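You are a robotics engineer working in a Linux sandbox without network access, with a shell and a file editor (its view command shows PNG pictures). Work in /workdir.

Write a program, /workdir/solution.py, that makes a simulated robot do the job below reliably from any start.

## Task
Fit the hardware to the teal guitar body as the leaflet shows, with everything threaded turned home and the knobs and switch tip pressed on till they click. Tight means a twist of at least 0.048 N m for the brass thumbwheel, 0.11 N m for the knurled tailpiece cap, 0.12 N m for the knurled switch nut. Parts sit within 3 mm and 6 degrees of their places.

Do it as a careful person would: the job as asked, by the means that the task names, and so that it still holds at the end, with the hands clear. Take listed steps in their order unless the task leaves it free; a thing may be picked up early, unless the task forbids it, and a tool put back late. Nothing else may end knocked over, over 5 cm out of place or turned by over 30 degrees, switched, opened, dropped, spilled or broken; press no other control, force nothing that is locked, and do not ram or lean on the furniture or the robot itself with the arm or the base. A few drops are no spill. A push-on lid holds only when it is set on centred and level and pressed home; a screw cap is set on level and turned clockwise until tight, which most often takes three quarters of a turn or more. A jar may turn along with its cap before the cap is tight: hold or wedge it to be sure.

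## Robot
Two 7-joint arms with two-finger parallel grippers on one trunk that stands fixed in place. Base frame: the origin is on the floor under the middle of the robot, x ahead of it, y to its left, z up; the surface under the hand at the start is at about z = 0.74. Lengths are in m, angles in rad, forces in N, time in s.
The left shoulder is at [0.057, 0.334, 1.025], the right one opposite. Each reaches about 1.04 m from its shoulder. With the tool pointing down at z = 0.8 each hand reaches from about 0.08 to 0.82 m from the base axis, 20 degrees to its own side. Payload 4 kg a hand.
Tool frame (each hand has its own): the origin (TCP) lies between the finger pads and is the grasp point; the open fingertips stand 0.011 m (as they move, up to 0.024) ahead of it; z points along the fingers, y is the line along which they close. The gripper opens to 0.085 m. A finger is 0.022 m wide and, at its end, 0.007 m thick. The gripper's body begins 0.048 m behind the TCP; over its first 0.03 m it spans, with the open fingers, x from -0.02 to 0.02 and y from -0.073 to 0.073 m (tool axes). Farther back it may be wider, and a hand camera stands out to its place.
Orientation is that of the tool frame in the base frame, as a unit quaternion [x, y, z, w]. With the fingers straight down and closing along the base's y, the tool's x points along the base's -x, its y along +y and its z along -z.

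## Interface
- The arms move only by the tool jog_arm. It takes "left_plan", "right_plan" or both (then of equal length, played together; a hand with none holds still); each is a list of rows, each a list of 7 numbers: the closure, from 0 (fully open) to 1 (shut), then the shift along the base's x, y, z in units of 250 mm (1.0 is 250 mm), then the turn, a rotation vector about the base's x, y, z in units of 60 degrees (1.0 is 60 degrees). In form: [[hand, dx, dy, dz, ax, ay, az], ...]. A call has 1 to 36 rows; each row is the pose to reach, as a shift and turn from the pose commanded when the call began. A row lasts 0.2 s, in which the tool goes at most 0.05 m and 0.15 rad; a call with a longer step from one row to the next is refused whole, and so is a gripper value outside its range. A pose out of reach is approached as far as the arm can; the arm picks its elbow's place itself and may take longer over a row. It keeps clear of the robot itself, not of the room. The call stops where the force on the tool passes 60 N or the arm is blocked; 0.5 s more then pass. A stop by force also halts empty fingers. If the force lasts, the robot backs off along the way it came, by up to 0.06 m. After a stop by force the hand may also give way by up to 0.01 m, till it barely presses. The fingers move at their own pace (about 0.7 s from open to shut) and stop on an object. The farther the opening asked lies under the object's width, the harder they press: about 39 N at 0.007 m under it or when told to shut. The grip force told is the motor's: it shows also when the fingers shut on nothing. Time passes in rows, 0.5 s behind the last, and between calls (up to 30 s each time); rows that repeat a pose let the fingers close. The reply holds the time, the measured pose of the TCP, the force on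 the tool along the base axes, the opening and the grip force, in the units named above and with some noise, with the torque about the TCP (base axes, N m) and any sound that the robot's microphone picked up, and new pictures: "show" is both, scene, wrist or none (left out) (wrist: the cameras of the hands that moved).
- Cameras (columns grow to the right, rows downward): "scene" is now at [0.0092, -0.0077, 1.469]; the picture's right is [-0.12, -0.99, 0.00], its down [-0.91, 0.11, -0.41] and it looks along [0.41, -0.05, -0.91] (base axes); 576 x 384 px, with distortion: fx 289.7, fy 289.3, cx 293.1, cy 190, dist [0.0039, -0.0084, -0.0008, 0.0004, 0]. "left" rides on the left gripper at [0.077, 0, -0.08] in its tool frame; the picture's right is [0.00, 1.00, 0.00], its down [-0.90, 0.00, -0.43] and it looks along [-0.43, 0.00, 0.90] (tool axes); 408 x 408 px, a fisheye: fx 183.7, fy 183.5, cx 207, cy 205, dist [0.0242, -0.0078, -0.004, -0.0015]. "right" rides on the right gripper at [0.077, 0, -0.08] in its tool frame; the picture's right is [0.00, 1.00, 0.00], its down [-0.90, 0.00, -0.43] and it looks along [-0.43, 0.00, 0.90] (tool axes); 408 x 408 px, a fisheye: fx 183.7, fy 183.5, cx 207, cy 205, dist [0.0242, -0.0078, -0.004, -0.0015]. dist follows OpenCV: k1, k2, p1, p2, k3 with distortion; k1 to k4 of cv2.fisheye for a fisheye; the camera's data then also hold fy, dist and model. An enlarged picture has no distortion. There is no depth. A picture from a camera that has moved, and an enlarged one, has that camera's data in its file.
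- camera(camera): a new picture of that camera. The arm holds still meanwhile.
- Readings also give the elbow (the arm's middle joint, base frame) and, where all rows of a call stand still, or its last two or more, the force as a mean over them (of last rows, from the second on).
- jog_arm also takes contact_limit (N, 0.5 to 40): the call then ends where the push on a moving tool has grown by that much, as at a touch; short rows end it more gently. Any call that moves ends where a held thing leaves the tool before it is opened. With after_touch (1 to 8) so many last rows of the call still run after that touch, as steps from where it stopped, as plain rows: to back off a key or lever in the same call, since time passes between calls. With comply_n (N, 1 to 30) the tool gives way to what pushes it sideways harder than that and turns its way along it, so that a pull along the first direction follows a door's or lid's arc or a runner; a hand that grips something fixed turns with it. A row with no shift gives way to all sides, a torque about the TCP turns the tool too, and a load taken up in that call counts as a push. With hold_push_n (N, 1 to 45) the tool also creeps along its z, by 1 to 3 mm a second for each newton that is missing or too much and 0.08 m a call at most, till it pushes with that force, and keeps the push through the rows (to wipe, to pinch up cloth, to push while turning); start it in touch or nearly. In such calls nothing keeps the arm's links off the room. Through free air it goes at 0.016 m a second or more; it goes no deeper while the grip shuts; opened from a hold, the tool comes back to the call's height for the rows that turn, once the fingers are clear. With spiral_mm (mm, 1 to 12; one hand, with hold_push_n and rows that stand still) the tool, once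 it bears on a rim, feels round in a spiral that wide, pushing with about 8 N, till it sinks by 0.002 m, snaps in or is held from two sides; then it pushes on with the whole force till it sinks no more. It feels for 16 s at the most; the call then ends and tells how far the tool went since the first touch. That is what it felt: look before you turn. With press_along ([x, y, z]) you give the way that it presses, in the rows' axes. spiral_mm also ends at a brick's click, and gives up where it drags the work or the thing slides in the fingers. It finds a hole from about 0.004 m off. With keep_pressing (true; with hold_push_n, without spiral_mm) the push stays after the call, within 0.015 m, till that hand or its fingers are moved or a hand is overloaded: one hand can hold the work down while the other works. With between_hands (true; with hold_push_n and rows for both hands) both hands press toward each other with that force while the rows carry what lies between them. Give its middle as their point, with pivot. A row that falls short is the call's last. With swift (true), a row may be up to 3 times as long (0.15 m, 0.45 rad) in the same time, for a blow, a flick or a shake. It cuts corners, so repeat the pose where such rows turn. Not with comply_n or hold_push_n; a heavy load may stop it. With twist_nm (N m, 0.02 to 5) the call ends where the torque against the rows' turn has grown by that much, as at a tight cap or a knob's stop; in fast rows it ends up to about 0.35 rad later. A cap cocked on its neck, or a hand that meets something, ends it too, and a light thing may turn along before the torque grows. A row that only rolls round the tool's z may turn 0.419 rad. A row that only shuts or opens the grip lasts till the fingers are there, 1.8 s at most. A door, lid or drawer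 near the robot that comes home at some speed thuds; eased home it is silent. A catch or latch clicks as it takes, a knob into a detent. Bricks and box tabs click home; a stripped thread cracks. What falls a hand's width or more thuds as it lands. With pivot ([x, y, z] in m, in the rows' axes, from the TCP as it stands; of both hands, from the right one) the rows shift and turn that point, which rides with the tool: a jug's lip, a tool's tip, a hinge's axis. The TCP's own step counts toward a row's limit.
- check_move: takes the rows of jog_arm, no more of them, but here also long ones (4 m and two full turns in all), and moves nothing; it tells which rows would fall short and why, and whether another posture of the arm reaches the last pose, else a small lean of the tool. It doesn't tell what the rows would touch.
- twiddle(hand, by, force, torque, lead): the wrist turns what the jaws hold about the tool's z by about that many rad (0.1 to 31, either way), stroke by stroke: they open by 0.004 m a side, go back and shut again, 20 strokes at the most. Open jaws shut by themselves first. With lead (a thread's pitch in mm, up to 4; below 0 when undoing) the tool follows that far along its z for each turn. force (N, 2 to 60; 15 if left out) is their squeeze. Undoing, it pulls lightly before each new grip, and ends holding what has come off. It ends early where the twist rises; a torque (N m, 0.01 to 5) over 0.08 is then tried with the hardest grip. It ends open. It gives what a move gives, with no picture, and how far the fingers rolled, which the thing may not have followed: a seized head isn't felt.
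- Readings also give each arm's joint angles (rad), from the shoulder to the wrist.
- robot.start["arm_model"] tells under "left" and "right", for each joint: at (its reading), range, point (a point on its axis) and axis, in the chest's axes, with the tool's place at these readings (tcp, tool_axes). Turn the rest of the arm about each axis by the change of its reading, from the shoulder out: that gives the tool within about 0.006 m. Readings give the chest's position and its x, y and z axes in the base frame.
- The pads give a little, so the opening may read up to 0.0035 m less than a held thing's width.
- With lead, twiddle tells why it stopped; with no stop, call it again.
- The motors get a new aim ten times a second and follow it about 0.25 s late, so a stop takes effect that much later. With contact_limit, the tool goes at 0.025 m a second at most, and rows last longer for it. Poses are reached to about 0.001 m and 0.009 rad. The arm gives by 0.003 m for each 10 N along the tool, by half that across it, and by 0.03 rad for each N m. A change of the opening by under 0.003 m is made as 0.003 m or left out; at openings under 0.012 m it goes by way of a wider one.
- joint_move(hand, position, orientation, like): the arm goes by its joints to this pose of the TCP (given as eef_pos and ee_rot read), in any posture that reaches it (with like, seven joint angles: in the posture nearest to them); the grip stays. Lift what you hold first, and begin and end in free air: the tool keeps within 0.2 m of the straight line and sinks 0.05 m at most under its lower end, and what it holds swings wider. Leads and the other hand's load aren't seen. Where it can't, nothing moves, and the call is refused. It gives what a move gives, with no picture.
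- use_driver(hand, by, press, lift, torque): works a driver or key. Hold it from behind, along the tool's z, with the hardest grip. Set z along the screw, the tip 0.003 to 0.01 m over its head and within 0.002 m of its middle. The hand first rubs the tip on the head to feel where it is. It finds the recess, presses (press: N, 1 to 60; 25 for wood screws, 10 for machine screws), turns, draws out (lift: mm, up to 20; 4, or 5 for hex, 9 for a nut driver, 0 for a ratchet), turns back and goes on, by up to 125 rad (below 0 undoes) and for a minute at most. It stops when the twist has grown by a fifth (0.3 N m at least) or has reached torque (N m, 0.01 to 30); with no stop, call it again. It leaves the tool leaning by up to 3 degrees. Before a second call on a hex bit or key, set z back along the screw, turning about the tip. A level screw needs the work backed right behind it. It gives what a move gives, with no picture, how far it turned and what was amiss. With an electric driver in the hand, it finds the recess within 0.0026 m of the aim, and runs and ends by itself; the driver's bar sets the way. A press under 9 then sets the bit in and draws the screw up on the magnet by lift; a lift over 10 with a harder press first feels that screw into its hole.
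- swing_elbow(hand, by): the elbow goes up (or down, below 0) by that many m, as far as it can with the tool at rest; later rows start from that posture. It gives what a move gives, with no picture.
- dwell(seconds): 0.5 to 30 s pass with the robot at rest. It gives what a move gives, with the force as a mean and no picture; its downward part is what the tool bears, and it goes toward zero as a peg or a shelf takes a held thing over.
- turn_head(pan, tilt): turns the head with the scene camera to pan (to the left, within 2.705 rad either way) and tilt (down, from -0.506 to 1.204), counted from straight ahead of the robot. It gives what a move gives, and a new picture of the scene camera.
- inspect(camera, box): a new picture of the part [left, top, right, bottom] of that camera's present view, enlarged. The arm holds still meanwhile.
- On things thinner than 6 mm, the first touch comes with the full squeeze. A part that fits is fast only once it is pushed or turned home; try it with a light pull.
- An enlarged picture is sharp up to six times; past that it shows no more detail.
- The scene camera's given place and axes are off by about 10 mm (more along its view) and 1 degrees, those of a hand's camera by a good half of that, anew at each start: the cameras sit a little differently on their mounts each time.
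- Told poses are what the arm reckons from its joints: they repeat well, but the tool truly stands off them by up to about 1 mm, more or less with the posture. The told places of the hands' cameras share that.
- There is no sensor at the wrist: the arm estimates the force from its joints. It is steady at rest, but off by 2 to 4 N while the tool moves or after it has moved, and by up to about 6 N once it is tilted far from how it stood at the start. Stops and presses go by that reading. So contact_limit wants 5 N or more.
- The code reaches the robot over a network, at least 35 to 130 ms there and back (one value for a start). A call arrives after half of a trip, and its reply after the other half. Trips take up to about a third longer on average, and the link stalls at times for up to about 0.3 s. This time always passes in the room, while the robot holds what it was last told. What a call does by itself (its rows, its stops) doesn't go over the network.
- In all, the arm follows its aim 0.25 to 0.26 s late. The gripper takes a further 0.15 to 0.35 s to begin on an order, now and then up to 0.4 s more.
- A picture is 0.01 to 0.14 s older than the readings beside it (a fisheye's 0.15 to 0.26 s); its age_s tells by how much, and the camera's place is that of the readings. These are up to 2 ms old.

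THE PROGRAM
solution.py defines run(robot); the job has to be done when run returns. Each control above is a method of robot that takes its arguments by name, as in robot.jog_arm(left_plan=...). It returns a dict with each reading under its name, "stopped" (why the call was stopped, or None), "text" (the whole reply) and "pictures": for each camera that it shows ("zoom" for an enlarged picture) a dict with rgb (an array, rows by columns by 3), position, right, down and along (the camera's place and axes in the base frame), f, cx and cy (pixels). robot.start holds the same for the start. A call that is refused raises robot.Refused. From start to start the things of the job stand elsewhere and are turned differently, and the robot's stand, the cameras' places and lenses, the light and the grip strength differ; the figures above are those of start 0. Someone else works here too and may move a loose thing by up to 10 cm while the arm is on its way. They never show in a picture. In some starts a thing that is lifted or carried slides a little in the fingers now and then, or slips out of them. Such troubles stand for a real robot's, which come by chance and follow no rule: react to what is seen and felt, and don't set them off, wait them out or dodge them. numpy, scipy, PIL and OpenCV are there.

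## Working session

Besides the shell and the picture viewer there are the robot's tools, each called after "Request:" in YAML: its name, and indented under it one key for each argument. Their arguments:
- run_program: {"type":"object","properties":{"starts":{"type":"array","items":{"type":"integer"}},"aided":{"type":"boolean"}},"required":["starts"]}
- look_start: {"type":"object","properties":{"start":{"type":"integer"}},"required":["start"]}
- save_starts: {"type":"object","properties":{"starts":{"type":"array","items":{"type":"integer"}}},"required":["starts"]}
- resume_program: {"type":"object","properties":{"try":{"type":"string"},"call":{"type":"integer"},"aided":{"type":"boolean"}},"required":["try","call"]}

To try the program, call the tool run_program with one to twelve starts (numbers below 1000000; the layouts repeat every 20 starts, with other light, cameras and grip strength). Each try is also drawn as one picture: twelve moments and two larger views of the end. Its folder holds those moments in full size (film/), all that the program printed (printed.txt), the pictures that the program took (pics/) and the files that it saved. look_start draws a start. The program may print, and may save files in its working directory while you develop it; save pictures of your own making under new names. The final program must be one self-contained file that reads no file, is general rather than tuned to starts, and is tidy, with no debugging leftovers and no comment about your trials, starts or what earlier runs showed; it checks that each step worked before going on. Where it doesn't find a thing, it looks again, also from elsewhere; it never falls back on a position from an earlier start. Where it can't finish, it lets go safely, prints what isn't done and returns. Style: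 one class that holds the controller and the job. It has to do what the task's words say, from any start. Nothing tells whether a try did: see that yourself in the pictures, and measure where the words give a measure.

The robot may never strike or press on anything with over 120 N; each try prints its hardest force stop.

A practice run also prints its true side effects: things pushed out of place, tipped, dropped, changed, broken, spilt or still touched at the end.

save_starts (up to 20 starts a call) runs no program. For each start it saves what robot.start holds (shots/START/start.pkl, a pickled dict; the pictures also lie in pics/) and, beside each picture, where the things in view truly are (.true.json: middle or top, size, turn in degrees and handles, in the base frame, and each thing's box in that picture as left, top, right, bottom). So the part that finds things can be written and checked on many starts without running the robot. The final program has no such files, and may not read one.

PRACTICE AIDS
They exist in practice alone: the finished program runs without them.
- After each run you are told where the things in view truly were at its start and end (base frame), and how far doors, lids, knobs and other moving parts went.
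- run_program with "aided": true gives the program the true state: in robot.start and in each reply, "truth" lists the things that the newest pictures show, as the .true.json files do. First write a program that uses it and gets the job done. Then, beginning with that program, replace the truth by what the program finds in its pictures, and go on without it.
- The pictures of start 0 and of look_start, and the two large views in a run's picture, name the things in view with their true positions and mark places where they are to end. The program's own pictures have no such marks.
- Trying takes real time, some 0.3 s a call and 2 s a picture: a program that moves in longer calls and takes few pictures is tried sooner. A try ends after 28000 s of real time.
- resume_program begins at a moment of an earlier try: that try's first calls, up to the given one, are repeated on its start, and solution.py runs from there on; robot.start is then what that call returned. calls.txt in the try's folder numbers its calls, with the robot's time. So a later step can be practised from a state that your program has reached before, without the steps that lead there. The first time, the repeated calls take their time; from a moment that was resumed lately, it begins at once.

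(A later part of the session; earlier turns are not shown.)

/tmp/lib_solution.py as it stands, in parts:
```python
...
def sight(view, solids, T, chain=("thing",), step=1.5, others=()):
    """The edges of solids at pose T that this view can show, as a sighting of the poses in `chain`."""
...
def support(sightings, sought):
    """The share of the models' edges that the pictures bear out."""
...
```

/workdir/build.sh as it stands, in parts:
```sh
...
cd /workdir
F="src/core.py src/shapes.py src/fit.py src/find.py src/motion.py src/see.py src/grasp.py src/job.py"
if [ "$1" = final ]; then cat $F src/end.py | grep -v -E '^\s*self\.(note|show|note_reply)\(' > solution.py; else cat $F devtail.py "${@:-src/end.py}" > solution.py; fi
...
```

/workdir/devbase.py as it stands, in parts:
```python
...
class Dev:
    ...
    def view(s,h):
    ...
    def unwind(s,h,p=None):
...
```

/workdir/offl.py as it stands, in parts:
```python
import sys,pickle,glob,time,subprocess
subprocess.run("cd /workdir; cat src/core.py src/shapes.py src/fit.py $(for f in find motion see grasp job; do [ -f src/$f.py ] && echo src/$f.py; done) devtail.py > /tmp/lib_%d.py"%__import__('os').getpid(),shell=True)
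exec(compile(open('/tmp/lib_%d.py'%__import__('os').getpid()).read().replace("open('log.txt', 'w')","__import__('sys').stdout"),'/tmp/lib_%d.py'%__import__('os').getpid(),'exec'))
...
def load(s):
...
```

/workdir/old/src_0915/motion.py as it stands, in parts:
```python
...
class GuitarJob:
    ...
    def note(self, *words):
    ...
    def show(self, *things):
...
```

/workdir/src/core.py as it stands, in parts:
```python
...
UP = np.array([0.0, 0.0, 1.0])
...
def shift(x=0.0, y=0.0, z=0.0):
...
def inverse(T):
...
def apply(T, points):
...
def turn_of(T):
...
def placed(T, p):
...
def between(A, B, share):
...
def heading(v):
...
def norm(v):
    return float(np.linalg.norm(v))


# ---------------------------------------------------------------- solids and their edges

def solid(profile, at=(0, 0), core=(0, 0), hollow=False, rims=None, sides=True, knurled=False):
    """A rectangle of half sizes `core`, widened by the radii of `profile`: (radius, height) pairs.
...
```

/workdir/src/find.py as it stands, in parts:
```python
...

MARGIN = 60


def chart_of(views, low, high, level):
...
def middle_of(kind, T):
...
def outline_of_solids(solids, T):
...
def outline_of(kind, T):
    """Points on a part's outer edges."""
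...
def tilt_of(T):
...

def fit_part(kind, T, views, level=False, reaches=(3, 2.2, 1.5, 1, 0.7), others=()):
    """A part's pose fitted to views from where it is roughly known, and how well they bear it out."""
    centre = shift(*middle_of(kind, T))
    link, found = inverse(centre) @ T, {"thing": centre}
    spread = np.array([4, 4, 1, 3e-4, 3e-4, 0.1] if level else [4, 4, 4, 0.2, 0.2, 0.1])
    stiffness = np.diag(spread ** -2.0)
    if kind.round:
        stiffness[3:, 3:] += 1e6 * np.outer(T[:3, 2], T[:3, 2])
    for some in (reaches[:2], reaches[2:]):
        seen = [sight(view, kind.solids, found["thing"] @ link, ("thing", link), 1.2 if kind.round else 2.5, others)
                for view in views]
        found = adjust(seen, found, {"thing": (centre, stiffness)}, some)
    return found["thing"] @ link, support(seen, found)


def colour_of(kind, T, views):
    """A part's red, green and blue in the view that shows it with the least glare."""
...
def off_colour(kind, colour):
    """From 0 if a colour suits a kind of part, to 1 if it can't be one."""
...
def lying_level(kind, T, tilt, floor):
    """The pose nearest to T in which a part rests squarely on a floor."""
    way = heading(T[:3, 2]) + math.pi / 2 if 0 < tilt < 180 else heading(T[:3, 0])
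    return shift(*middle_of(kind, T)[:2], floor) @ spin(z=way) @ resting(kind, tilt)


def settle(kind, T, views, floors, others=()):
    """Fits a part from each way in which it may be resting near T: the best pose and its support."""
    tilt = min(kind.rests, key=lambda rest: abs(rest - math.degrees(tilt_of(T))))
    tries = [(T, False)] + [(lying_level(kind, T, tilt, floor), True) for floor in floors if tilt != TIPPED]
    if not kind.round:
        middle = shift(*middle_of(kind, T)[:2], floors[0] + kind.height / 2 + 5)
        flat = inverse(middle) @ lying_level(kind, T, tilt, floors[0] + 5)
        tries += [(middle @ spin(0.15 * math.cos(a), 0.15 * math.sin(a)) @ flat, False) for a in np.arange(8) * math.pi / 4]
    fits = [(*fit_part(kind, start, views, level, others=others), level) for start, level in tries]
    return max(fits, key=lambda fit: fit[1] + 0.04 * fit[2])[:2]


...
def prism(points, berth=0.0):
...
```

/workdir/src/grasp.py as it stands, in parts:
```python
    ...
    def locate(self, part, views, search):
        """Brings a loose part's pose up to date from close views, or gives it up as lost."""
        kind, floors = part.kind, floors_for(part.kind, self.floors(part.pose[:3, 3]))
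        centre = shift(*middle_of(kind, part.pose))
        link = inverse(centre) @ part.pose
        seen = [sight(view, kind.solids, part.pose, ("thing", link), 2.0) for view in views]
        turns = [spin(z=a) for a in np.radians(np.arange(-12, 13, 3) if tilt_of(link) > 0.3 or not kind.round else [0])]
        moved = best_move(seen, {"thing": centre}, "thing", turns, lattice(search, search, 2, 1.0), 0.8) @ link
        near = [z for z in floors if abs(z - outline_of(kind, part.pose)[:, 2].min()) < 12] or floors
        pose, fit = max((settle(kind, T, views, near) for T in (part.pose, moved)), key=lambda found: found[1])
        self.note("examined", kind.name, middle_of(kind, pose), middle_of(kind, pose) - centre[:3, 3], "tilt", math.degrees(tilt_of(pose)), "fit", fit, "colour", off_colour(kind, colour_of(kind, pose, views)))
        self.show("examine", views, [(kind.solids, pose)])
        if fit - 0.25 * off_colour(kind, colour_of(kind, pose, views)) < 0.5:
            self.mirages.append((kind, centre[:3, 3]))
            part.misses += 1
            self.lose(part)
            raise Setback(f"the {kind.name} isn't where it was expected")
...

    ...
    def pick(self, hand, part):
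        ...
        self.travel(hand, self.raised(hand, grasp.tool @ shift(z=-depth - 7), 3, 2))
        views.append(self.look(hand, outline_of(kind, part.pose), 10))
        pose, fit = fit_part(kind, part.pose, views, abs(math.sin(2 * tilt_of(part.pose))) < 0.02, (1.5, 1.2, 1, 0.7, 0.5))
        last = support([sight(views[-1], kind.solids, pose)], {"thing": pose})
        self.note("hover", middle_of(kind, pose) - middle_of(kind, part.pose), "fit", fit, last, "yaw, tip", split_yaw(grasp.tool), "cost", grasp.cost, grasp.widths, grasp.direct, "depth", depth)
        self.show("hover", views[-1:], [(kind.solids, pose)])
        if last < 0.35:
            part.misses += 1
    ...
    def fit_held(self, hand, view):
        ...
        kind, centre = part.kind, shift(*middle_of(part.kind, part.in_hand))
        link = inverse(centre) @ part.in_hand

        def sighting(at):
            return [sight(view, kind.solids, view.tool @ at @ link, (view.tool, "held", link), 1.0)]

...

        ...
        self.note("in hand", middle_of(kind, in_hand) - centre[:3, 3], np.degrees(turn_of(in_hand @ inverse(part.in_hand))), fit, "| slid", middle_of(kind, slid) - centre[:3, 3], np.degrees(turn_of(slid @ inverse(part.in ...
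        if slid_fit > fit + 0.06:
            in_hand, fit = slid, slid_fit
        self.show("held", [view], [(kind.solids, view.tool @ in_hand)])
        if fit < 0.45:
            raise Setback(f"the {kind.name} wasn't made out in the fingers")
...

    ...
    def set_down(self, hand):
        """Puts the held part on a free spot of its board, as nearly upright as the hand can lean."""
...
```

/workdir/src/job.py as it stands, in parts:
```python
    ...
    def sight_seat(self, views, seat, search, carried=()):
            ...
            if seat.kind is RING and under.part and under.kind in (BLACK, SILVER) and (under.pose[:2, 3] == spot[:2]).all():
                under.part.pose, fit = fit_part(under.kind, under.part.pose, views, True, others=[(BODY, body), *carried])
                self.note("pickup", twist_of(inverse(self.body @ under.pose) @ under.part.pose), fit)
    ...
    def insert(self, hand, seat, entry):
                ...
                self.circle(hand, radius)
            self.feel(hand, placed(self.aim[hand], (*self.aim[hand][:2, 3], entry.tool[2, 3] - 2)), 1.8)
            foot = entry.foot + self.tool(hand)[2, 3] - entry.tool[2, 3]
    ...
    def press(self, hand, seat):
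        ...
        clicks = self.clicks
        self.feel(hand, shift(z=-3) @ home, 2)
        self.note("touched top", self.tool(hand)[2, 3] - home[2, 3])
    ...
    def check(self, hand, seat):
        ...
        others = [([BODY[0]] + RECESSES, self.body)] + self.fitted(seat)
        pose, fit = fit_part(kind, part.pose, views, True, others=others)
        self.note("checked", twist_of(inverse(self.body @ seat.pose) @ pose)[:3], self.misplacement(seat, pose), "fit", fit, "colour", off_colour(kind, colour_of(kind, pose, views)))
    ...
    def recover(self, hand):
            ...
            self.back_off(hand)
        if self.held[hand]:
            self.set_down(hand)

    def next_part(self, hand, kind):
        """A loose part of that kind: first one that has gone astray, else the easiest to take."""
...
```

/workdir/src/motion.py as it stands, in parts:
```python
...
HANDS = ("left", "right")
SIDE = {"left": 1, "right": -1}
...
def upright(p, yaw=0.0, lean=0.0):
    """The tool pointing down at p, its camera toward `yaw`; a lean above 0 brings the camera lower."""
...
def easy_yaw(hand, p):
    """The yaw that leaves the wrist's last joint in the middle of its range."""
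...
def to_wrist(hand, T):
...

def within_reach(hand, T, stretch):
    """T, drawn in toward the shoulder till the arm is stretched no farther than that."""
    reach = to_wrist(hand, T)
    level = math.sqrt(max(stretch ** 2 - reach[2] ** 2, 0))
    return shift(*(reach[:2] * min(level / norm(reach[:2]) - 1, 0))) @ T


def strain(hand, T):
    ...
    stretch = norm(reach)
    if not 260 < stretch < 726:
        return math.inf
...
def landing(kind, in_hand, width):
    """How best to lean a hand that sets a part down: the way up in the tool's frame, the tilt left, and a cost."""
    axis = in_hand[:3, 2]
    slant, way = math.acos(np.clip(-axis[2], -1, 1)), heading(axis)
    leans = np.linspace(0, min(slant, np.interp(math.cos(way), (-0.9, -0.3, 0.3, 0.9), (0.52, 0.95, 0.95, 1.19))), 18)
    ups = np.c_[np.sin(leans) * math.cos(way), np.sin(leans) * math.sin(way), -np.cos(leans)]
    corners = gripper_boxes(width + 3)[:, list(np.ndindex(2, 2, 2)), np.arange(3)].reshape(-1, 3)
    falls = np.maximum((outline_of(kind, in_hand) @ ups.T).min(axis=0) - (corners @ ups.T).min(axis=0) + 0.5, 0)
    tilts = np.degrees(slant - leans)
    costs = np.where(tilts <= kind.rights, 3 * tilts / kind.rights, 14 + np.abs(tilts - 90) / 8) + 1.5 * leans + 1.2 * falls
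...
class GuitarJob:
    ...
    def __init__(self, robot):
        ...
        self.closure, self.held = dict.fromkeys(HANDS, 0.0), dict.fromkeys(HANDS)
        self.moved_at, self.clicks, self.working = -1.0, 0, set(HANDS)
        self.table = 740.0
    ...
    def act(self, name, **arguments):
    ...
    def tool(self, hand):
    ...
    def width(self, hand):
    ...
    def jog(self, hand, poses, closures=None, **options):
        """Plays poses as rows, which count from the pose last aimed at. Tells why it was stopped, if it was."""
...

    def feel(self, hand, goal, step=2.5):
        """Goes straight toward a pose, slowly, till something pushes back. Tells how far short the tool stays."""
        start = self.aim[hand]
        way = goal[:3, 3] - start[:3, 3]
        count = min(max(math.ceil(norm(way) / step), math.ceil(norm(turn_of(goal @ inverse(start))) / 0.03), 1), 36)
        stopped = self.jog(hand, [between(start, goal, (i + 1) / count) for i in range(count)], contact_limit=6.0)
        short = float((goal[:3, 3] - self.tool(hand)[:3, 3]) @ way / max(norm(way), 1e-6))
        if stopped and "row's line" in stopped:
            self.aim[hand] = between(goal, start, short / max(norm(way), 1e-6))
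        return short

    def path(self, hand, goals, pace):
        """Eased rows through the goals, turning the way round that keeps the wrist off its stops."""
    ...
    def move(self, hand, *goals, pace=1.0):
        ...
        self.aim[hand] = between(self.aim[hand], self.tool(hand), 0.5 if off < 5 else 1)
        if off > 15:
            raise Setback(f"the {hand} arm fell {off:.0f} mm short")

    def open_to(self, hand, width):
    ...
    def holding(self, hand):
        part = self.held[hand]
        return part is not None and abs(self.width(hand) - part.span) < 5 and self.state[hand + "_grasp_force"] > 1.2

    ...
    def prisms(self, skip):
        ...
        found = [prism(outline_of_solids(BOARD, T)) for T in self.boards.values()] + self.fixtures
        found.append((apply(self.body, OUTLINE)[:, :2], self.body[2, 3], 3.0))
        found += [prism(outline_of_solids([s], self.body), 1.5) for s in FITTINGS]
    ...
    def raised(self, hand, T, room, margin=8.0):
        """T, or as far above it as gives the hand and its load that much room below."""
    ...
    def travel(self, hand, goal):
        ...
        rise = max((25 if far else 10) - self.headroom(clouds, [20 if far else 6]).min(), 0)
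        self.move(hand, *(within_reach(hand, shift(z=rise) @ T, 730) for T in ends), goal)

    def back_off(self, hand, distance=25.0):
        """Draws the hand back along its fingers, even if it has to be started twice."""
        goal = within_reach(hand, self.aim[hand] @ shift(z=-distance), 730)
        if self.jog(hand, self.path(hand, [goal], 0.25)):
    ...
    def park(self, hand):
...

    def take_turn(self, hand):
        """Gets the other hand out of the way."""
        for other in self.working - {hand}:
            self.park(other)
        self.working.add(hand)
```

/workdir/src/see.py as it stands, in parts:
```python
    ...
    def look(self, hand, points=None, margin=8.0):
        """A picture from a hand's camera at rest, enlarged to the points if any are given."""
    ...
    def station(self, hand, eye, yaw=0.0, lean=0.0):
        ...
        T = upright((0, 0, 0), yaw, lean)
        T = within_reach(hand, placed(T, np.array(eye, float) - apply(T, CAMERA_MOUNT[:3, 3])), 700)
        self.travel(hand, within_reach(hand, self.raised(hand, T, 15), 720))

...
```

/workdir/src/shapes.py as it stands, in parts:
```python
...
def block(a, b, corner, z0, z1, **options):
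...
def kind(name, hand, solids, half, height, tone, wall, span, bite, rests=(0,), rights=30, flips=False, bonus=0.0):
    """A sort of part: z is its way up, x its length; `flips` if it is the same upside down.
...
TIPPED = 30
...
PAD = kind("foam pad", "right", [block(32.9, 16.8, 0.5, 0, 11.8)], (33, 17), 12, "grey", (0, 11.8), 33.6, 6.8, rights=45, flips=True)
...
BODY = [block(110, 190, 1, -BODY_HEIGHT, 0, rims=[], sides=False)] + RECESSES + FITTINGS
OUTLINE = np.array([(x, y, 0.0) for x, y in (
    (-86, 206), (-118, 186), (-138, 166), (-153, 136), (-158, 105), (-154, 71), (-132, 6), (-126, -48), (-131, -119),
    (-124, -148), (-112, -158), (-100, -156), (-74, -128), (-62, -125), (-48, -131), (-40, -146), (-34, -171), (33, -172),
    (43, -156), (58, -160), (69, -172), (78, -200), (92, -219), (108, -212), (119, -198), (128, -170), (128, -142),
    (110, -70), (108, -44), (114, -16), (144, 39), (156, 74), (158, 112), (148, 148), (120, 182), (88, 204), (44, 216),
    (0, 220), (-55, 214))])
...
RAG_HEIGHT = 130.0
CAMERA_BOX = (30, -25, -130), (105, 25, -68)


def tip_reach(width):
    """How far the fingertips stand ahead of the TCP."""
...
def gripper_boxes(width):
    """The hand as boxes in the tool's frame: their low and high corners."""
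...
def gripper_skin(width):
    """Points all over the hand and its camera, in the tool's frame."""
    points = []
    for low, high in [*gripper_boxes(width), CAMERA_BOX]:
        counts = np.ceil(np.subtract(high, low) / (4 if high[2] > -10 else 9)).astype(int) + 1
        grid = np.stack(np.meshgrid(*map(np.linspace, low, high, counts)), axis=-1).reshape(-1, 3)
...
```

```bash
cd /workdir && cp -r src old/src_1010 && python3 - <<'EOF'
import re
def sub(f, a, b, n=1):
    s=open(f).read()
    assert s.count(a)>=1, (f,a)
    if n==1: assert s.count(a)==1, (f,a,s.count(a))
    open(f,'w').write(s.replace(a,b))
M='src/motion.py'; S='src/see.py'; G='src/grasp.py'; J='src/job.py'; F='src/find.py'; H='src/shapes.py'
# a: reach
sub(M,'''def within_reach(hand, T, stretch):
    """T, drawn in toward the shoulder till the arm is stretched no farther than that."""
    reach = to_wrist(hand, T)
    level = math.sqrt(max(stretch ** 2 - reach[2] ** 2, 0))
    return shift(*(reach[:2] * min(level / norm(reach[:2]) - 1, 0))) @ T
''','''def within_reach(hand, T, spare=0.0):
    """T, moved toward the shoulder or away from it till the arm is neither stretched out nor folded up."""
    reach = to_wrist(hand, T)
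    least, most = (math.sqrt(max(stretch ** 2 - reach[2] ** 2, 0)) for stretch in (270 + spare, 730 - spare))
    return shift(*(reach[:2] * (np.clip(norm(reach[:2]), least, most) / norm(reach[:2]) - 1))) @ T
''')
sub(M,'if not 260 < stretch < 726','if not 275 < stretch < 726')
sub(M,'within_reach(hand, shift(z=rise) @ T, 730)','within_reach(hand, shift(z=rise) @ T)')
sub(M,'within_reach(hand, self.aim[hand] @ shift(z=-distance), 730)','within_reach(hand, self.aim[hand] @ shift(z=-distance))')
sub(S,'CAMERA_MOUNT[:3, 3])), 700)','CAMERA_MOUNT[:3, 3])), 30)')
sub(S,'self.raised(hand, T, 15), 720))','self.raised(hand, T, 15), 10))')
# b: cabinet + wrist
sub(H,'''CAMERA_BOX = (30, -25, -130), (105, 25, -68)
''','''CAMERA_BOX = (30, -25, -130), (105, 25, -68)
WRIST_BOX = (-48, -48, -360), (48, 48, -200)
CABINET = [block(500, 150, 1, 0, 330, at=(0, -450))]
''')
sub(H,'''    for low, high in [*gripper_boxes(width), CAMERA_BOX]:
        counts = np.ceil(np.subtract(high, low) / (4 if high[2] > -10 else 9)).astype(int) + 1''','''    for low, high in [*gripper_boxes(width), CAMERA_BOX, WRIST_BOX]:
        counts = np.ceil(np.subtract(high, low) / (4 if high[2] > -10 else 9 if high[2] > -150 else 24)).astype(int) + 1''')
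sub(H,'"""Points all over the hand and its camera, in the tool\'s frame."""','"""Points all over the hand, its camera and the wrist, in the tool\'s frame."""')
sub(M,'''        found.append((apply(self.body, OUTLINE)''','''        found += [prism(outline_of_solids(CABINET, shift(*T[:3, 3]))) for hand, T in self.boards.items() if hand == "right"]
        found.append((apply(self.body, OUTLINE)''')
# c: landing
sub(M,'''    axis = in_hand[:3, 2]
    slant, way = math.acos(np.clip(-axis[2], -1, 1)), heading(axis)
    leans = np.linspace(0, min(slant, np.interp(math.cos(way), (-0.9, -0.3, 0.3, 0.9), (0.52, 0.95, 0.95, 1.19))), 18)
    ups = np.c_[np.sin(leans) * math.cos(way), np.sin(leans) * math.sin(way), -np.cos(leans)]
    corners''','''    axis, length = in_hand[:3, 2], in_hand[:3, 0] * (not kind.round)
    start = unit(length * length[2] - UP)
    slant, way = math.acos(np.clip(axis @ start, -1, 1)), unit(axis - start * (axis @ start) + (1e-6, 0, 0))
    turns = np.linspace(0, min(slant, np.interp(way[0], (-0.9, -0.3, 0.3, 0.9), (0.52, 0.95, 0.95, 1.19))), 18)
    ups = np.outer(np.cos(turns), start) + np.outer(np.sin(turns), way)
    leans = np.arccos(np.clip(-ups[:, 2], -1, 1))
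    corners''')
sub(M,'tilts = np.degrees(slant - leans)','tilts = np.degrees(slant - turns)')
sub('src/core.py','''    return float(np.linalg.norm(v))
''','''    return float(np.linalg.norm(v))


def unit(v):
    return v / max(norm(v), 1e-9)
''')
# d: settle
sub(F,'''    way = heading(T[:3, 2]) + math.pi / 2 if 0 < tilt < 180 else heading(T[:3, 0])
''','''    way = heading(T[:3, 2]) + math.pi / 2 if kind.round and 0 < tilt < 180 else heading(T[:3, 0])
    if not kind.round and 0 < tilt < 180 and T[2, 1] < 0:
        way += math.pi
''')
sub(F,'''    tries = [(T, False)] + [(lying_level(kind, T, tilt, floor), True) for floor in floors if tilt != TIPPED]
''','''    tilts = [rest for rest in kind.rests if rest != TIPPED and (rest == tilt or not kind.round)]
    tries = [(T, FREE)] + [(lying_level(kind, T, rest, floor), LEVEL) for floor in floors for rest in tilts]
''')
sub(F,'''@ flat, False) for a in np.arange(8) * math.pi / 4]
    fits = [(*fit_part(kind, start, views, level, others=others), level) for start, level in tries]
''','''@ flat, FREE) for a in np.arange(8) * math.pi / 4]
    fits = [(*fit_part(kind, start, views, spread, others=others), spread is LEVEL) for start, spread in tries]
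''')
sub(F,'''def fit_part(kind, T, views, level=False, reaches''','''def fit_part(kind, T, views, spread=FREE, reaches''')
sub(F,'''    spread = np.array([4, 4, 1, 3e-4, 3e-4, 0.1] if level else [4, 4, 4, 0.2, 0.2, 0.1])
    stiffness = np.diag(spread ** -2.0)
''','''    stiffness = np.diag(np.array(spread) ** -2.0)
''')
sub(F,'''MARGIN = 60
''','''MARGIN = 60
FREE, LEVEL, STEADY = (4, 4, 4, 0.2, 0.2, 0.1), (4, 4, 1, 3e-4, 3e-4, 0.1), (3, 3, 0.4, 0.003, 0.003, 0.03)
''')
sub(J,'views, True, others=[(BODY, body), *carried])','views, LEVEL, others=[(BODY, body), *carried])')
sub(J,'views, True, others=others)','views, LEVEL, others=others)')
sub(G,'''        if fit - 0.25 * off_colour(kind, colour_of(kind, pose, views)) < 0.5:
            self.mirages.append((kind, centre[:3, 3]))
''','''        fit -= 0.25 * off_colour(kind, colour_of(kind, pose, views))
        if fit < max(0.63 - 0.05 * part.misses, 0.45):
            self.mirages += [(kind, centre[:3, 3])] * (fit < 0.45)
''')
# e: hover
sub(G,'''        views.append(self.look(hand, outline_of(kind, part.pose), 10))
        pose, fit = fit_part(kind, part.pose, views, abs(math.sin(2 * tilt_of(part.pose))) < 0.02, (1.5, 1.2, 1, 0.7, 0.5))
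        last = support([sight(views[-1], kind.solids, pose)], {"thing": pose})
        self.note("hover", middle_of(kind, pose) - middle_of(kind, part.pose), "fit", fit, last, "yaw''','''        views = [self.look(hand, outline_of(kind, part.pose), 10)]
        pose, fit = max((fit_part(kind, part.pose, views, STEADY, (reach, reach * 0.7, 1.2, 0.7, 0.5)) for reach in (1.5, 3.5)),
                        key=lambda found: found[1])
        self.note("hover", middle_of(kind, pose) - middle_of(kind, part.pose), "fit", fit, "yaw''')
sub(G,'if last < 0.35:','if fit < 0.45:')
# f: feel
sub(M,'''    def feel(self, hand, goal, step=2.5):
        """Goes straight toward a pose, slowly, till something pushes back. Tells how far short the tool stays."""
        start = self.aim[hand]
        way = goal[:3, 3] - start[:3, 3]
        count = min(max(math.ceil(norm(way) / step), math.ceil(norm(turn_of(goal @ inverse(start))) / 0.03), 1), 36)
        stopped = self.jog(hand, [between(start, goal, (i + 1) / count) for i in range(count)], contact_limit=6.0)
        short = float((goal[:3, 3] - self.tool(hand)[:3, 3]) @ way / max(norm(way), 1e-6))
        if stopped and "row's line" in stopped:
            self.aim[hand] = between(goal, start, short / max(norm(way), 1e-6))
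        return short
''','''    def feel(self, hand, goal, step=2.5, tries=3):
        """Goes straight toward a pose, slowly, till something pushes back. Tells how far short the tool stays.

        The force reading is rough, so a stop far short of the pose is believed only if the tool gets no farther.
        """
        start = self.aim[hand]
        way = goal[:3, 3] - start[:3, 3]
        count = min(max(math.ceil(norm(way) / step), math.ceil(norm(turn_of(goal @ inverse(start))) / 0.03), 1), 36)
        stopped = self.jog(hand, [between(start, goal, (i + 1) / count) for i in range(count)], contact_limit=6.0)
        short = float((goal[:3, 3] - self.tool(hand)[:3, 3]) @ unit(way))
        if stopped and "row's line" in stopped:
            self.aim[hand] = between(goal, start, short / max(norm(way), 1e-6))
        return self.feel(hand, goal, step, tries - 1) if tries > 1 and 3.5 < short < norm(way) - 1.5 else short
''')
sub(J,'entry.tool[2, 3] - 2)), 1.8)','entry.tool[2, 3] - 2)), 1.8, 1)')
sub(J,'self.feel(hand, shift(z=-3) @ home, 2)','self.feel(hand, shift(z=-3) @ home, 2, 1)')
# g: pad
sub(G,'''        link = inverse(centre) @ part.in_hand

        def sighting(at):
            return [sight(view, kind.solids, view.tool''','''        link, solids = inverse(centre) @ part.in_hand, kind.solids
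        if kind is PAD:
            solids = [block(*np.where(np.abs(part.in_hand[1, :2]) > 0.7, view.width / 2, kind.half), 0.5, 0, kind.wall[1])]

        def sighting(at):
            return [sight(view, solids, view.tool''')
sub(G,'''        if slid_fit > fit + 0.06:
            in_hand, fit = slid, slid_fit
        self.show("held", [view], [(kind.solids, view.tool @ in_hand)])''','''        if slid_fit > fit + 0.06 + 0.25 * norm(turn_of(slid @ inverse(in_hand))):
            in_hand, fit = slid, slid_fit
        self.show("held", [view], [(solids, view.tool @ in_hand)])''')
# h
sub(M,'''        return part is not None and abs(self.width(hand) - part.span) < 5 and self.state[hand + "_grasp_force"] > 1.2''',
'''        if part is None or self.state[hand + "_grasp_force"] < 1.2:
            return False
        return abs(self.width(hand) - part.span + (4.5 if part.kind is PAD else 0.3)) < 2.7''')
EOF
grep -n "fit_part(" src/*.py; grep -h "joint angles\|touched down" runs/017*/log.txt | head -20; grep -h "SETBACK" runs/017*/log.txt
```

```text
src/find.py:132:def fit_part(kind, T, views, spread=FREE, reaches=(3, 2.2, 1.5, 1, 0.7), others=()):
src/find.py:179:    fits = [(*fit_part(kind, start, views, spread, others=others), spread is LEVEL) for start, spread in tries]
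src/find.py:203:                    part.pose, part.support = fit_part(kind, T, near)
src/grasp.py:53:        pose, fit = max((fit_part(kind, part.pose, views, STEADY, (reach, reach * 0.7, 1.2, 0.7, 0.5)) for reach in (1.5, 3.5)),
src/job.py:40:                under.part.pose, fit = fit_part(under.kind, under.part.pose, views, LEVEL, others=[(BODY, body), *carried])
src/job.py:171:        pose, fit = fit_part(kind, part.pose, views, LEVEL, others=others)
[74s 105r #51] touched down 1.07 [-0.81, 0.887, -0.49, 1.824, -0.386, 0.503, 1.873] 23.30
[41s 49r #19] touched down 2.12 [-1.374, 1.789, -1.421, 1.258, 0.614, 1.801, 1.894] 23.20
[68s 95r #41] touched down 2.17 [-0.778, 1.421, -0.234, 0.888, -0.625, 1.693, 2.426] 15.90
[37s 51r #18] touched down 3.02 [0.761, 1.342, 0.944, 1.082, -0.185, 1.393, -0.393] 14.40
[38s 51r #19] touched down 13.33 [-0.689, 1.391, -0.407, 0.965, 2.731, -1.674, -0.742] 9.20
[119s 153r #69] touched down 1.82 [-0.649, 1.602, -1.068, 1.054, 0.304, 1.758, 2.157] 16.00
[34s 45r #18] touched down 11.07 [-0.754, 1.292, -0.286, 1.25, -0.44, 1.569, 2.592] 15.90
[86s 123r #52] touched down 1.72 [-0.768, 0.876, -0.602, 1.957, -0.037, 0.723, 2.149] 29.30
[107s 147r #65] touched down 1.88 [-0.702, 1.6, -1.012, 0.915, 0.059, 1.499, 2.035] 16.00
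[42s 59r #19] touched down 2.12 [2.367, -1.686, 1.593, 0.808, 0.679, 1.482, 0.061] 14.00
[78s 114r #46] touched down 4.89 [2.67, -1.292, 1.943, 1.148, 1.154, 1.367, -0.321] 14.00
[34s 41r #18] touched down 11.39 [-0.754, 1.496, -0.447, 0.702, -0.492, 1.696, 2.244] 16.00
[137s 186r #45] SETBACK the right arm fell 23 mm short 
[142s 191r #48] SETBACK the right arm fell 21 mm short 
[148s 195r #51] SETBACK the right arm fell 19 mm short 
[154s 202r #54] SETBACK the right arm fell 18 mm short 
[159s 207r #57] SETBACK the right arm fell 18 mm short 
[165s 212r #60] SETBACK the right arm fell 17 mm short 
[105s 142r #62] SETBACK the right arm fell 46 mm short 
[111s 149r #65] SETBACK the right arm fell 43 mm short 
[117s 154r #68] SETBACK the right arm fell 41 mm short 
[43s 60r #25] SETBACK there was no room for the fingers at the tailpiece cap 
[42s 55r #22] SETBACK the right arm was stopped: stopped in row 3 (right hand): the arm was blocked (hand on something outside); the commanded pose is now the measured one 
[47s 61r #26] SETBACK the right arm was stopped: stopped in row 3 (right hand): the arm was blocked (hand on something outside); the commanded pose is now the measured one 
[52s 67r #29] SETBACK the right arm was stopped: stopped in row 3 (right hand): the arm was blocked; the commanded pose is now the measured one 
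[92s 120r #53] SETBACK there was no room for the fingers at the tailpiece cap 
[75s 106r #48] SETBACK the foam pad can't go on as it is held 
[19s 25r #10] SETBACK there was no room for the fingers at the jack plate 
[31s 41r #18] SETBACK there was no room for the fingers at the jack plate 
[44s 58r #26] SETBACK there was no room for the fingers at the jack plate 
[81s 110r #49] SETBACK there was no room for the fingers at the tailpiece cap 
[69s 101r #42] SETBACK the tailpiece wasn't made out in the fingers 
[93s 135r #57] SETBACK the tailpiece has moved 
```

```bash
cd /workdir && python3 - <<'EOF'
import pickle,numpy as np
for s in (0,1,5,9):
    st=pickle.load(open(f'shots/{s}/start.pkl','rb'))
    print(s,st['left_joint angles'],st['right_joint angles'],st['left_eef_pos'],st['right_eef_pos'])
for h in ('left','right'):
    m=st['arm_model'][h]
    print(type(m), m.keys() if isinstance(m,dict) else '')
    print(m)
EOF
sed -n 1,200p mock0.py
```

```text
0 [-0.66, 0.45, -1.183, 1.485, 0.417, 1.484, 2.616] [-0.162, 0.576, -0.829, 1.417, 0.426, 1.333, 2.456] [0.4634, 0.2841, 1.0719] [0.5143, -0.1753, 0.999]
1 [0.049, 0.586, 0.754, 1.276, -0.394, 1.422, -2.468] [0.578, 0.283, -0.192, 1.559, 0.054, 1.307, 2.367] [0.5442, 0.5148, 1.0151] [0.3722, -0.054, 1.0383]
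5 [-0.178, 0.51, -0.768, 1.415, 0.354, 1.358, 2.543] [-0.08, 0.335, -0.73, 1.497, 0.225, 1.396, 2.48] [0.5076, 0.1938, 1.0204] [0.4338, -0.1524, 1.0606]
9 [-0.031, 0.576, 0.763, 1.251, -0.387, 1.459, -2.388] [0.176, 0.614, -0.557, 1.164, 0.314, 1.443, 2.454] [0.5251, 0.5538, 1.0283] [0.5353, -0.0918, 1.0232]
<class 'dict'> dict_keys(['at', 'range', 'point', 'axis', 'slides', 'tcp', 'tool_axes'])
{'at': [-0.03194, 0.57666, 0.76219, 1.25088, -0.38729, 1.45875, -2.38831], 'range': [[-3.05433, 3.05433], [-2.19911, 2.19911], [-3.05433, 3.05433], [0.03491, 2.53073], [-3.05433, 3.05433], [-2.04204, 2.04204], [-3.05433, 3.05433]], 'point': [[0.06, 0.33, -0.1284], [0.0598, 0.3354, 0.0], [0.1743, 0.3454, 0.1764], [0.2927, 0.3446, 0.3503], [0.4479, 0.4816, 0.3248], [0.5249, 0.5534, 0.3131], [0.525, 0.5535, 0.1457]], 'axis': [[0.0, 0.0, -1.0], [-0.0319, 0.9995, 0.0], [0.5449, 0.0174, 0.8383], [-0.6016, 0.7045, 0.3765], [0.7258, 0.679, -0.1107], [-0.6831, 0.7304, 0.0012], [0.0, 0.0017, -1.0]], 'slides': [False, False, False, False, False, False, False], 'tcp': [0.525, 0.5538, 0.0036], 'tool_axes': [[-1.0, 0.0013, 0.0], [0.0013, 1.0, 0.0017], [0.0, 0.0017, -1.0]]}
<class 'dict'> dict_keys(['at', 'range', 'point', 'axis', 'slides', 'tcp', 'tool_axes'])
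{'at': [0.17593, 0.61488, -0.55624, 1.16396, 0.31398, 1.44251, 2.45393], 'range': [[-3.05433, 3.05433], [-2.19911, 2.19911], [-3.05433, 3.05433], [0.03491, 2.53073], [-3.05433, 3.05433], [-2.04204, 2.04204], [-3.05433, 3.05433]], 'point': [[0.06, -0.33, -0.1284], [0.0609, -0.3353, 0.0], [0.1815, -0.3203, 0.1719], [0.2974, -0.2943, 0.3457], [0.4536, -0.1583, 0.3212], [0.5348, -0.0916, 0.3078], [0.535, -0.0916, 0.1403]], 'axis': [[0.0, 0.0, 1.0], [-0.175, 0.9846, 0.0], [-0.5679, -0.1009, -0.8169], [-0.5732, 0.7607, 0.3045], [-0.7672, -0.6288, 0.1266], [-0.6341, 0.7733, -0.0019], [-0.0022, 0.0006, 1.0]], 'slides': [False, False, False, False, False, False, False], 'tcp': [0.5353, -0.0917, -0.0017], 'tool_axes': [[-1.0, 0.0009, -0.0022], [0.0009, 1.0, -0.0006], [0.0022, -0.0006, -1.0]]}
# smoke test: kinematics only, perception stubbed; usage mock0.py [-v] starts
import sys,os,pickle,numpy as np,time as _t
os.makedirs('/tmp/mock',exist_ok=True); os.chdir('/tmp/mock')
G={'__name__':'sol'}; exec(compile(open('/workdir/solution.py').read(),'/workdir/solution.py','exec'),G); exec(open('/tmp/seed.py').read(),G); globals().update({k:v for k,v in G.items() if not k.startswith('__')})
cv2.setNumThreads(1)
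G['support']=lambda *a:0.9; G['settle']=lambda k,T,*a,**o:(T,0.9); G['fit_part']=lambda k,T,*a,**o:(T,0.9); G['adjust']=lambda s,f,*a:f; G['best_move']=lambda s,f,n,*a:f[n]
G['off_colour']=lambda *a:0; G['colour_of']=lambda *a:0
G['sight']=lambda v,*a,**o:Record(view=v,points=np.zeros((1,3)),tangents=np.zeros((1,3)),chain=[])
G['prepare']=lambda rgb:(None,1)
GuitarJob.show=lambda *a:None
def search(j,hand,part): raise Setback('search '+part.kind.name)
GuitarJob.search=search; GuitarJob.refind_body=lambda *a:None
class Robot:
    class Refused(Exception): pass
    def __init__(s,n):
        s.start=pickle.load(open(f'/workdir/shots/{n}/start.pkl','rb')); s.t=0; s.w={h:85. for h in HANDS}; s.T={}; s.q={h:s.start[h+'_joint angles'][6] for h in HANDS}; s.n=0; s.pics=0; s.warn=set(); s.span=0
        for h in HANDS:
            s.T[h]=shift(*(1000*np.array(s.start[h+'_eef_pos']))); s.T[h][:3,:3]=Rotation.from_quat(s.start[h+'_ee_rot']).as_matrix()
    def reply(s,stopped=None,text='',**k):
        s.n+=1; r=dict(time=s.t,stopped=stopped,text='chest axes\n'+text,pictures={},**k)
        for h in HANDS:
            r.update({h+'_eef_pos':s.T[h][:3,3]/1000,h+'_ee_rot':Rotation.from_matrix(s.T[h][:3,:3]).as_quat(),h+'_width':s.w[h]/1000,h+'_ft_force':[0,0,0],h+'_torque':[0,0,0],h+'_grasp_force':30,h+'_joint angles':[0]*6+[s.q[h]]})
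        return r
    def jog_arm(s,left_plan=None,right_plan=None,**o):
        caller=[f.name for f in __import__('traceback').extract_stack()]
        for h,p in (('left',left_plan),('right',right_plan)):
            if not p: continue
            assert len(p)<=36; T0=s.T[h]
            for r in p:
                T=placed(pose(turn=np.array(r[4:])*math.pi/3)@T0,T0[:3,3]+250*np.array(r[1:4]))
                assert norm(T[:3,3]-s.T[h][:3,3])<=50 and norm(turn_of(T@inverse(s.T[h])))<=(0.419 if 'screw' in caller else 0.15) and 0<=r[0]<=1,('row',r,caller)
                s.q[h]+=-SIDE[h]*(wrap(split_yaw(T)[0]-split_yaw(s.T[h])[0])-wrap(easy_yaw(h,T[:3,3])-easy_yaw(h,s.T[h][:3,3])))
                s.T[h]=T; s.w[h]=85*(1-r[0]); s.t+=0.2
                where=(h,[c for c in caller if c in('pick','set_down','line_up','insert','screw','press','check','park','calibrate')][-1:],s.seat)
                if abs(s.q[h])>3.0: s.warn.add(f'q7 {where}')
                if norm(to_wrist(h,T))>733: s.warn.add(f'reach {where}')
                if 'move' in caller and 'insert' not in caller and 'back_off' not in caller and caller[-5]!='pick' and CHECK:
                    room=s.j.headroom([apply(T,s.j.bulk(h))],[1]).min()
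                    if room<1: s.warn.add(f'room {where}')
            if 'pick' in caller and 'grip' in caller: s.span=s.j.lastspan
            if 'let_go' in caller: s.span=0
            s.w[h]=max(s.w[h],s.span-1 if s.span else 0)
        s.t+=0.7; return s.reply(text='heard: snap' if 'press' in caller else '')
    def dwell(s,seconds): s.t+=seconds; return s.reply()
    def twiddle(s,**k): s.t+=10; return s.reply('twist')
    def pic(s,h):
        C=s.T[h]@CAMERA_MOUNT; s.pics+=1
        return dict(rgb=np.zeros((408,408,3),np.uint8),position=C[:3,3]/1000,right=C[:3,0],down=C[:3,1],along=C[:3,2],f=400,cx=204,cy=204)
    def camera(s,camera): r=s.reply(); r['pictures'][camera]=s.pic(camera); return r
    def inspect(s,camera,box): r=s.reply(); r['pictures']['zoom']=s.pic(camera); return r
_pg=GuitarJob.plan_grasp
def pg(j,*a):
    t=_t.time(); g=_pg(j,*a); j.robot.tp=max(j.robot.tp,_t.time()-t); j.lastspan=g.widths[1] if g else 0; return g
GuitarJob.plan_grasp=pg
_fit=GuitarJob.fit
def fit(j,hand,seat): j.robot.seat=j.seats.index(seat); return _fit(j,hand,seat)
GuitarJob.fit=fit; GuitarJob.get_ready=lambda *a:None
CHECK='-c' in sys.argv
for n in [a for a in sys.argv[1:] if a[0]!='-']:
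    G['LOG']=open(f'log{n}.txt','w'); t=_t.time()
    R=Robot(int(n)); R.seat=-1; R.tp=0; j=R.j=seeded(R,int(n)); j.work(); j.finish(); print('START',n,'calls',R.n,'pics',R.pics,'sim %.0f'%R.t,'cpu %.0f plan %.1f'%(_t.time()-t,R.tp),sorted(R.warn),flush=True)
```

```bash
cd /workdir && cat > /tmp/ed.py <<'EOF'
def sub(f, a, b, n=1):
    s=open(f).read()
    assert s.count(a)>=1, (f,a)
    if n==1: assert s.count(a)==1, (f,a,s.count(a))
    open(f,'w').write(s.replace(a,b))
C='/workdir/src/core.py'; M='/workdir/src/motion.py'; S='/workdir/src/see.py'; G='/workdir/src/grasp.py'; J='/workdir/src/job.py'; F='/workdir/src/find.py'; H='/workdir/src/shapes.py'; FIT='/workdir/src/fit.py'
EOF
cp /tmp/ed.py ed.py
python3 - <<'EOF'
exec(open('/workdir/ed.py').read())
sub(M,'''        if off > 15:
            raise''','''        if off > 15:
            self.cramped.add(hand)
            raise''')
sub(M,'''self.moved_at, self.clicks, self.working = -1.0, 0, set(HANDS)''','''self.moved_at, self.clicks, self.working, self.cramped = -1.0, 0, set(HANDS), set()''')
sub(M,'''    def take_turn(self, hand):
        """Gets the other hand out of the way."""
        for other in self.working - {hand}:
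            self.park(other)
        self.working.add(hand)''','''    def unwind(self, hand):
        """If an arm has got into an odd posture, takes it back into the one that it began in."""
        angles = self.state[hand + "_joint angles"]
        if hand in self.cramped or abs(angles[0]) > 2.2 or angles[5] < 0:
            spot = np.array([450, self.body[1, 3] * 0.5 + SIDE[hand] * 250, self.table + 300])
            high = within_reach(hand, placed(self.aim[hand], (*self.aim[hand][:2, 3], spot[2])), 20)
            self.jog(hand, self.path(hand, [high], 0.6))
            self.cramped.discard(hand)
            if self.tool(hand)[2, 3] > self.table + 200:
                orientation = Rotation.from_matrix(upright(spot, easy_yaw(hand, spot))[:3, :3]).as_quat()
                self.act("joint_move", hand=hand, position=(spot / 1000).tolist(), orientation=orientation.tolist(),
                         like=[*self.robot.start[hand + "_joint angles"][:6], 0.0])
                self.note("unwound", angles, self.state[hand + "_joint angles"])
            self.aim[hand] = self.tool(hand)

    def take_turn(self, hand):
        """Gets the other hand out of the way."""
        for other in self.working - {hand}:
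            self.park(other)
        self.working.add(hand)
        self.unwind(hand)''')
sub(J,'''        if self.held[hand]:
            self.set_down(hand)
''','''        if self.held[hand]:
            self.unwind(hand)
            self.set_down(hand)
''')
EOF
sed -i 's/s.w\[h\]=max(s.w\[h\],s.span-1 if s.span else 0)/s.w[h]=max(s.w[h],s.span-(4.5 if s.span in (33.6,65.4) else .3) if s.span else 0)/' mock0.py
./build.sh && nproc && (for g in "0 2" "7 15" "12 8" "18 9"; do python3 mock0.py -c $g > /tmp/mock_$(echo $g|tr -d ' ').txt 2>&1 & done; wait; cat /tmp/mock_02.txt /tmp/mock_715.txt /tmp/mock_128.txt /tmp/mock_189.txt)
```

```text
2
All parts are fitted.
START 0 calls 651 pics 140 sim 902 cpu 102 plan 2.4 []
Setback: there was no room for the fingers at the tailpiece cap.
All parts are fitted.
START 2 calls 695 pics 148 sim 959 cpu 99 plan 5.1 ["room ('left', ['pick'], 11)", "room ('right', ['pick'], 19)"]
Setback: there was no room for the fingers at the tailpiece cap.
All parts are fitted.
START 7 calls 695 pics 148 sim 961 cpu 119 plan 5.5 ["room ('left', ['pick'], 11)"]
All parts are fitted.
START 15 calls 668 pics 143 sim 938 cpu 83 plan 2.1 []
All parts are fitted.
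START 12 calls 651 pics 140 sim 903 cpu 104 plan 2.6 []
All parts are fitted.
START 8 calls 667 pics 143 sim 924 cpu 91 plan 2.5 []
All parts are fitted.
START 18 calls 667 pics 143 sim 929 cpu 107 plan 3.0 ["room ('left', ['pick'], 8)"]
All parts are fitted.
START 9 calls 667 pics 143 sim 923 cpu 88 plan 2.2 []
```

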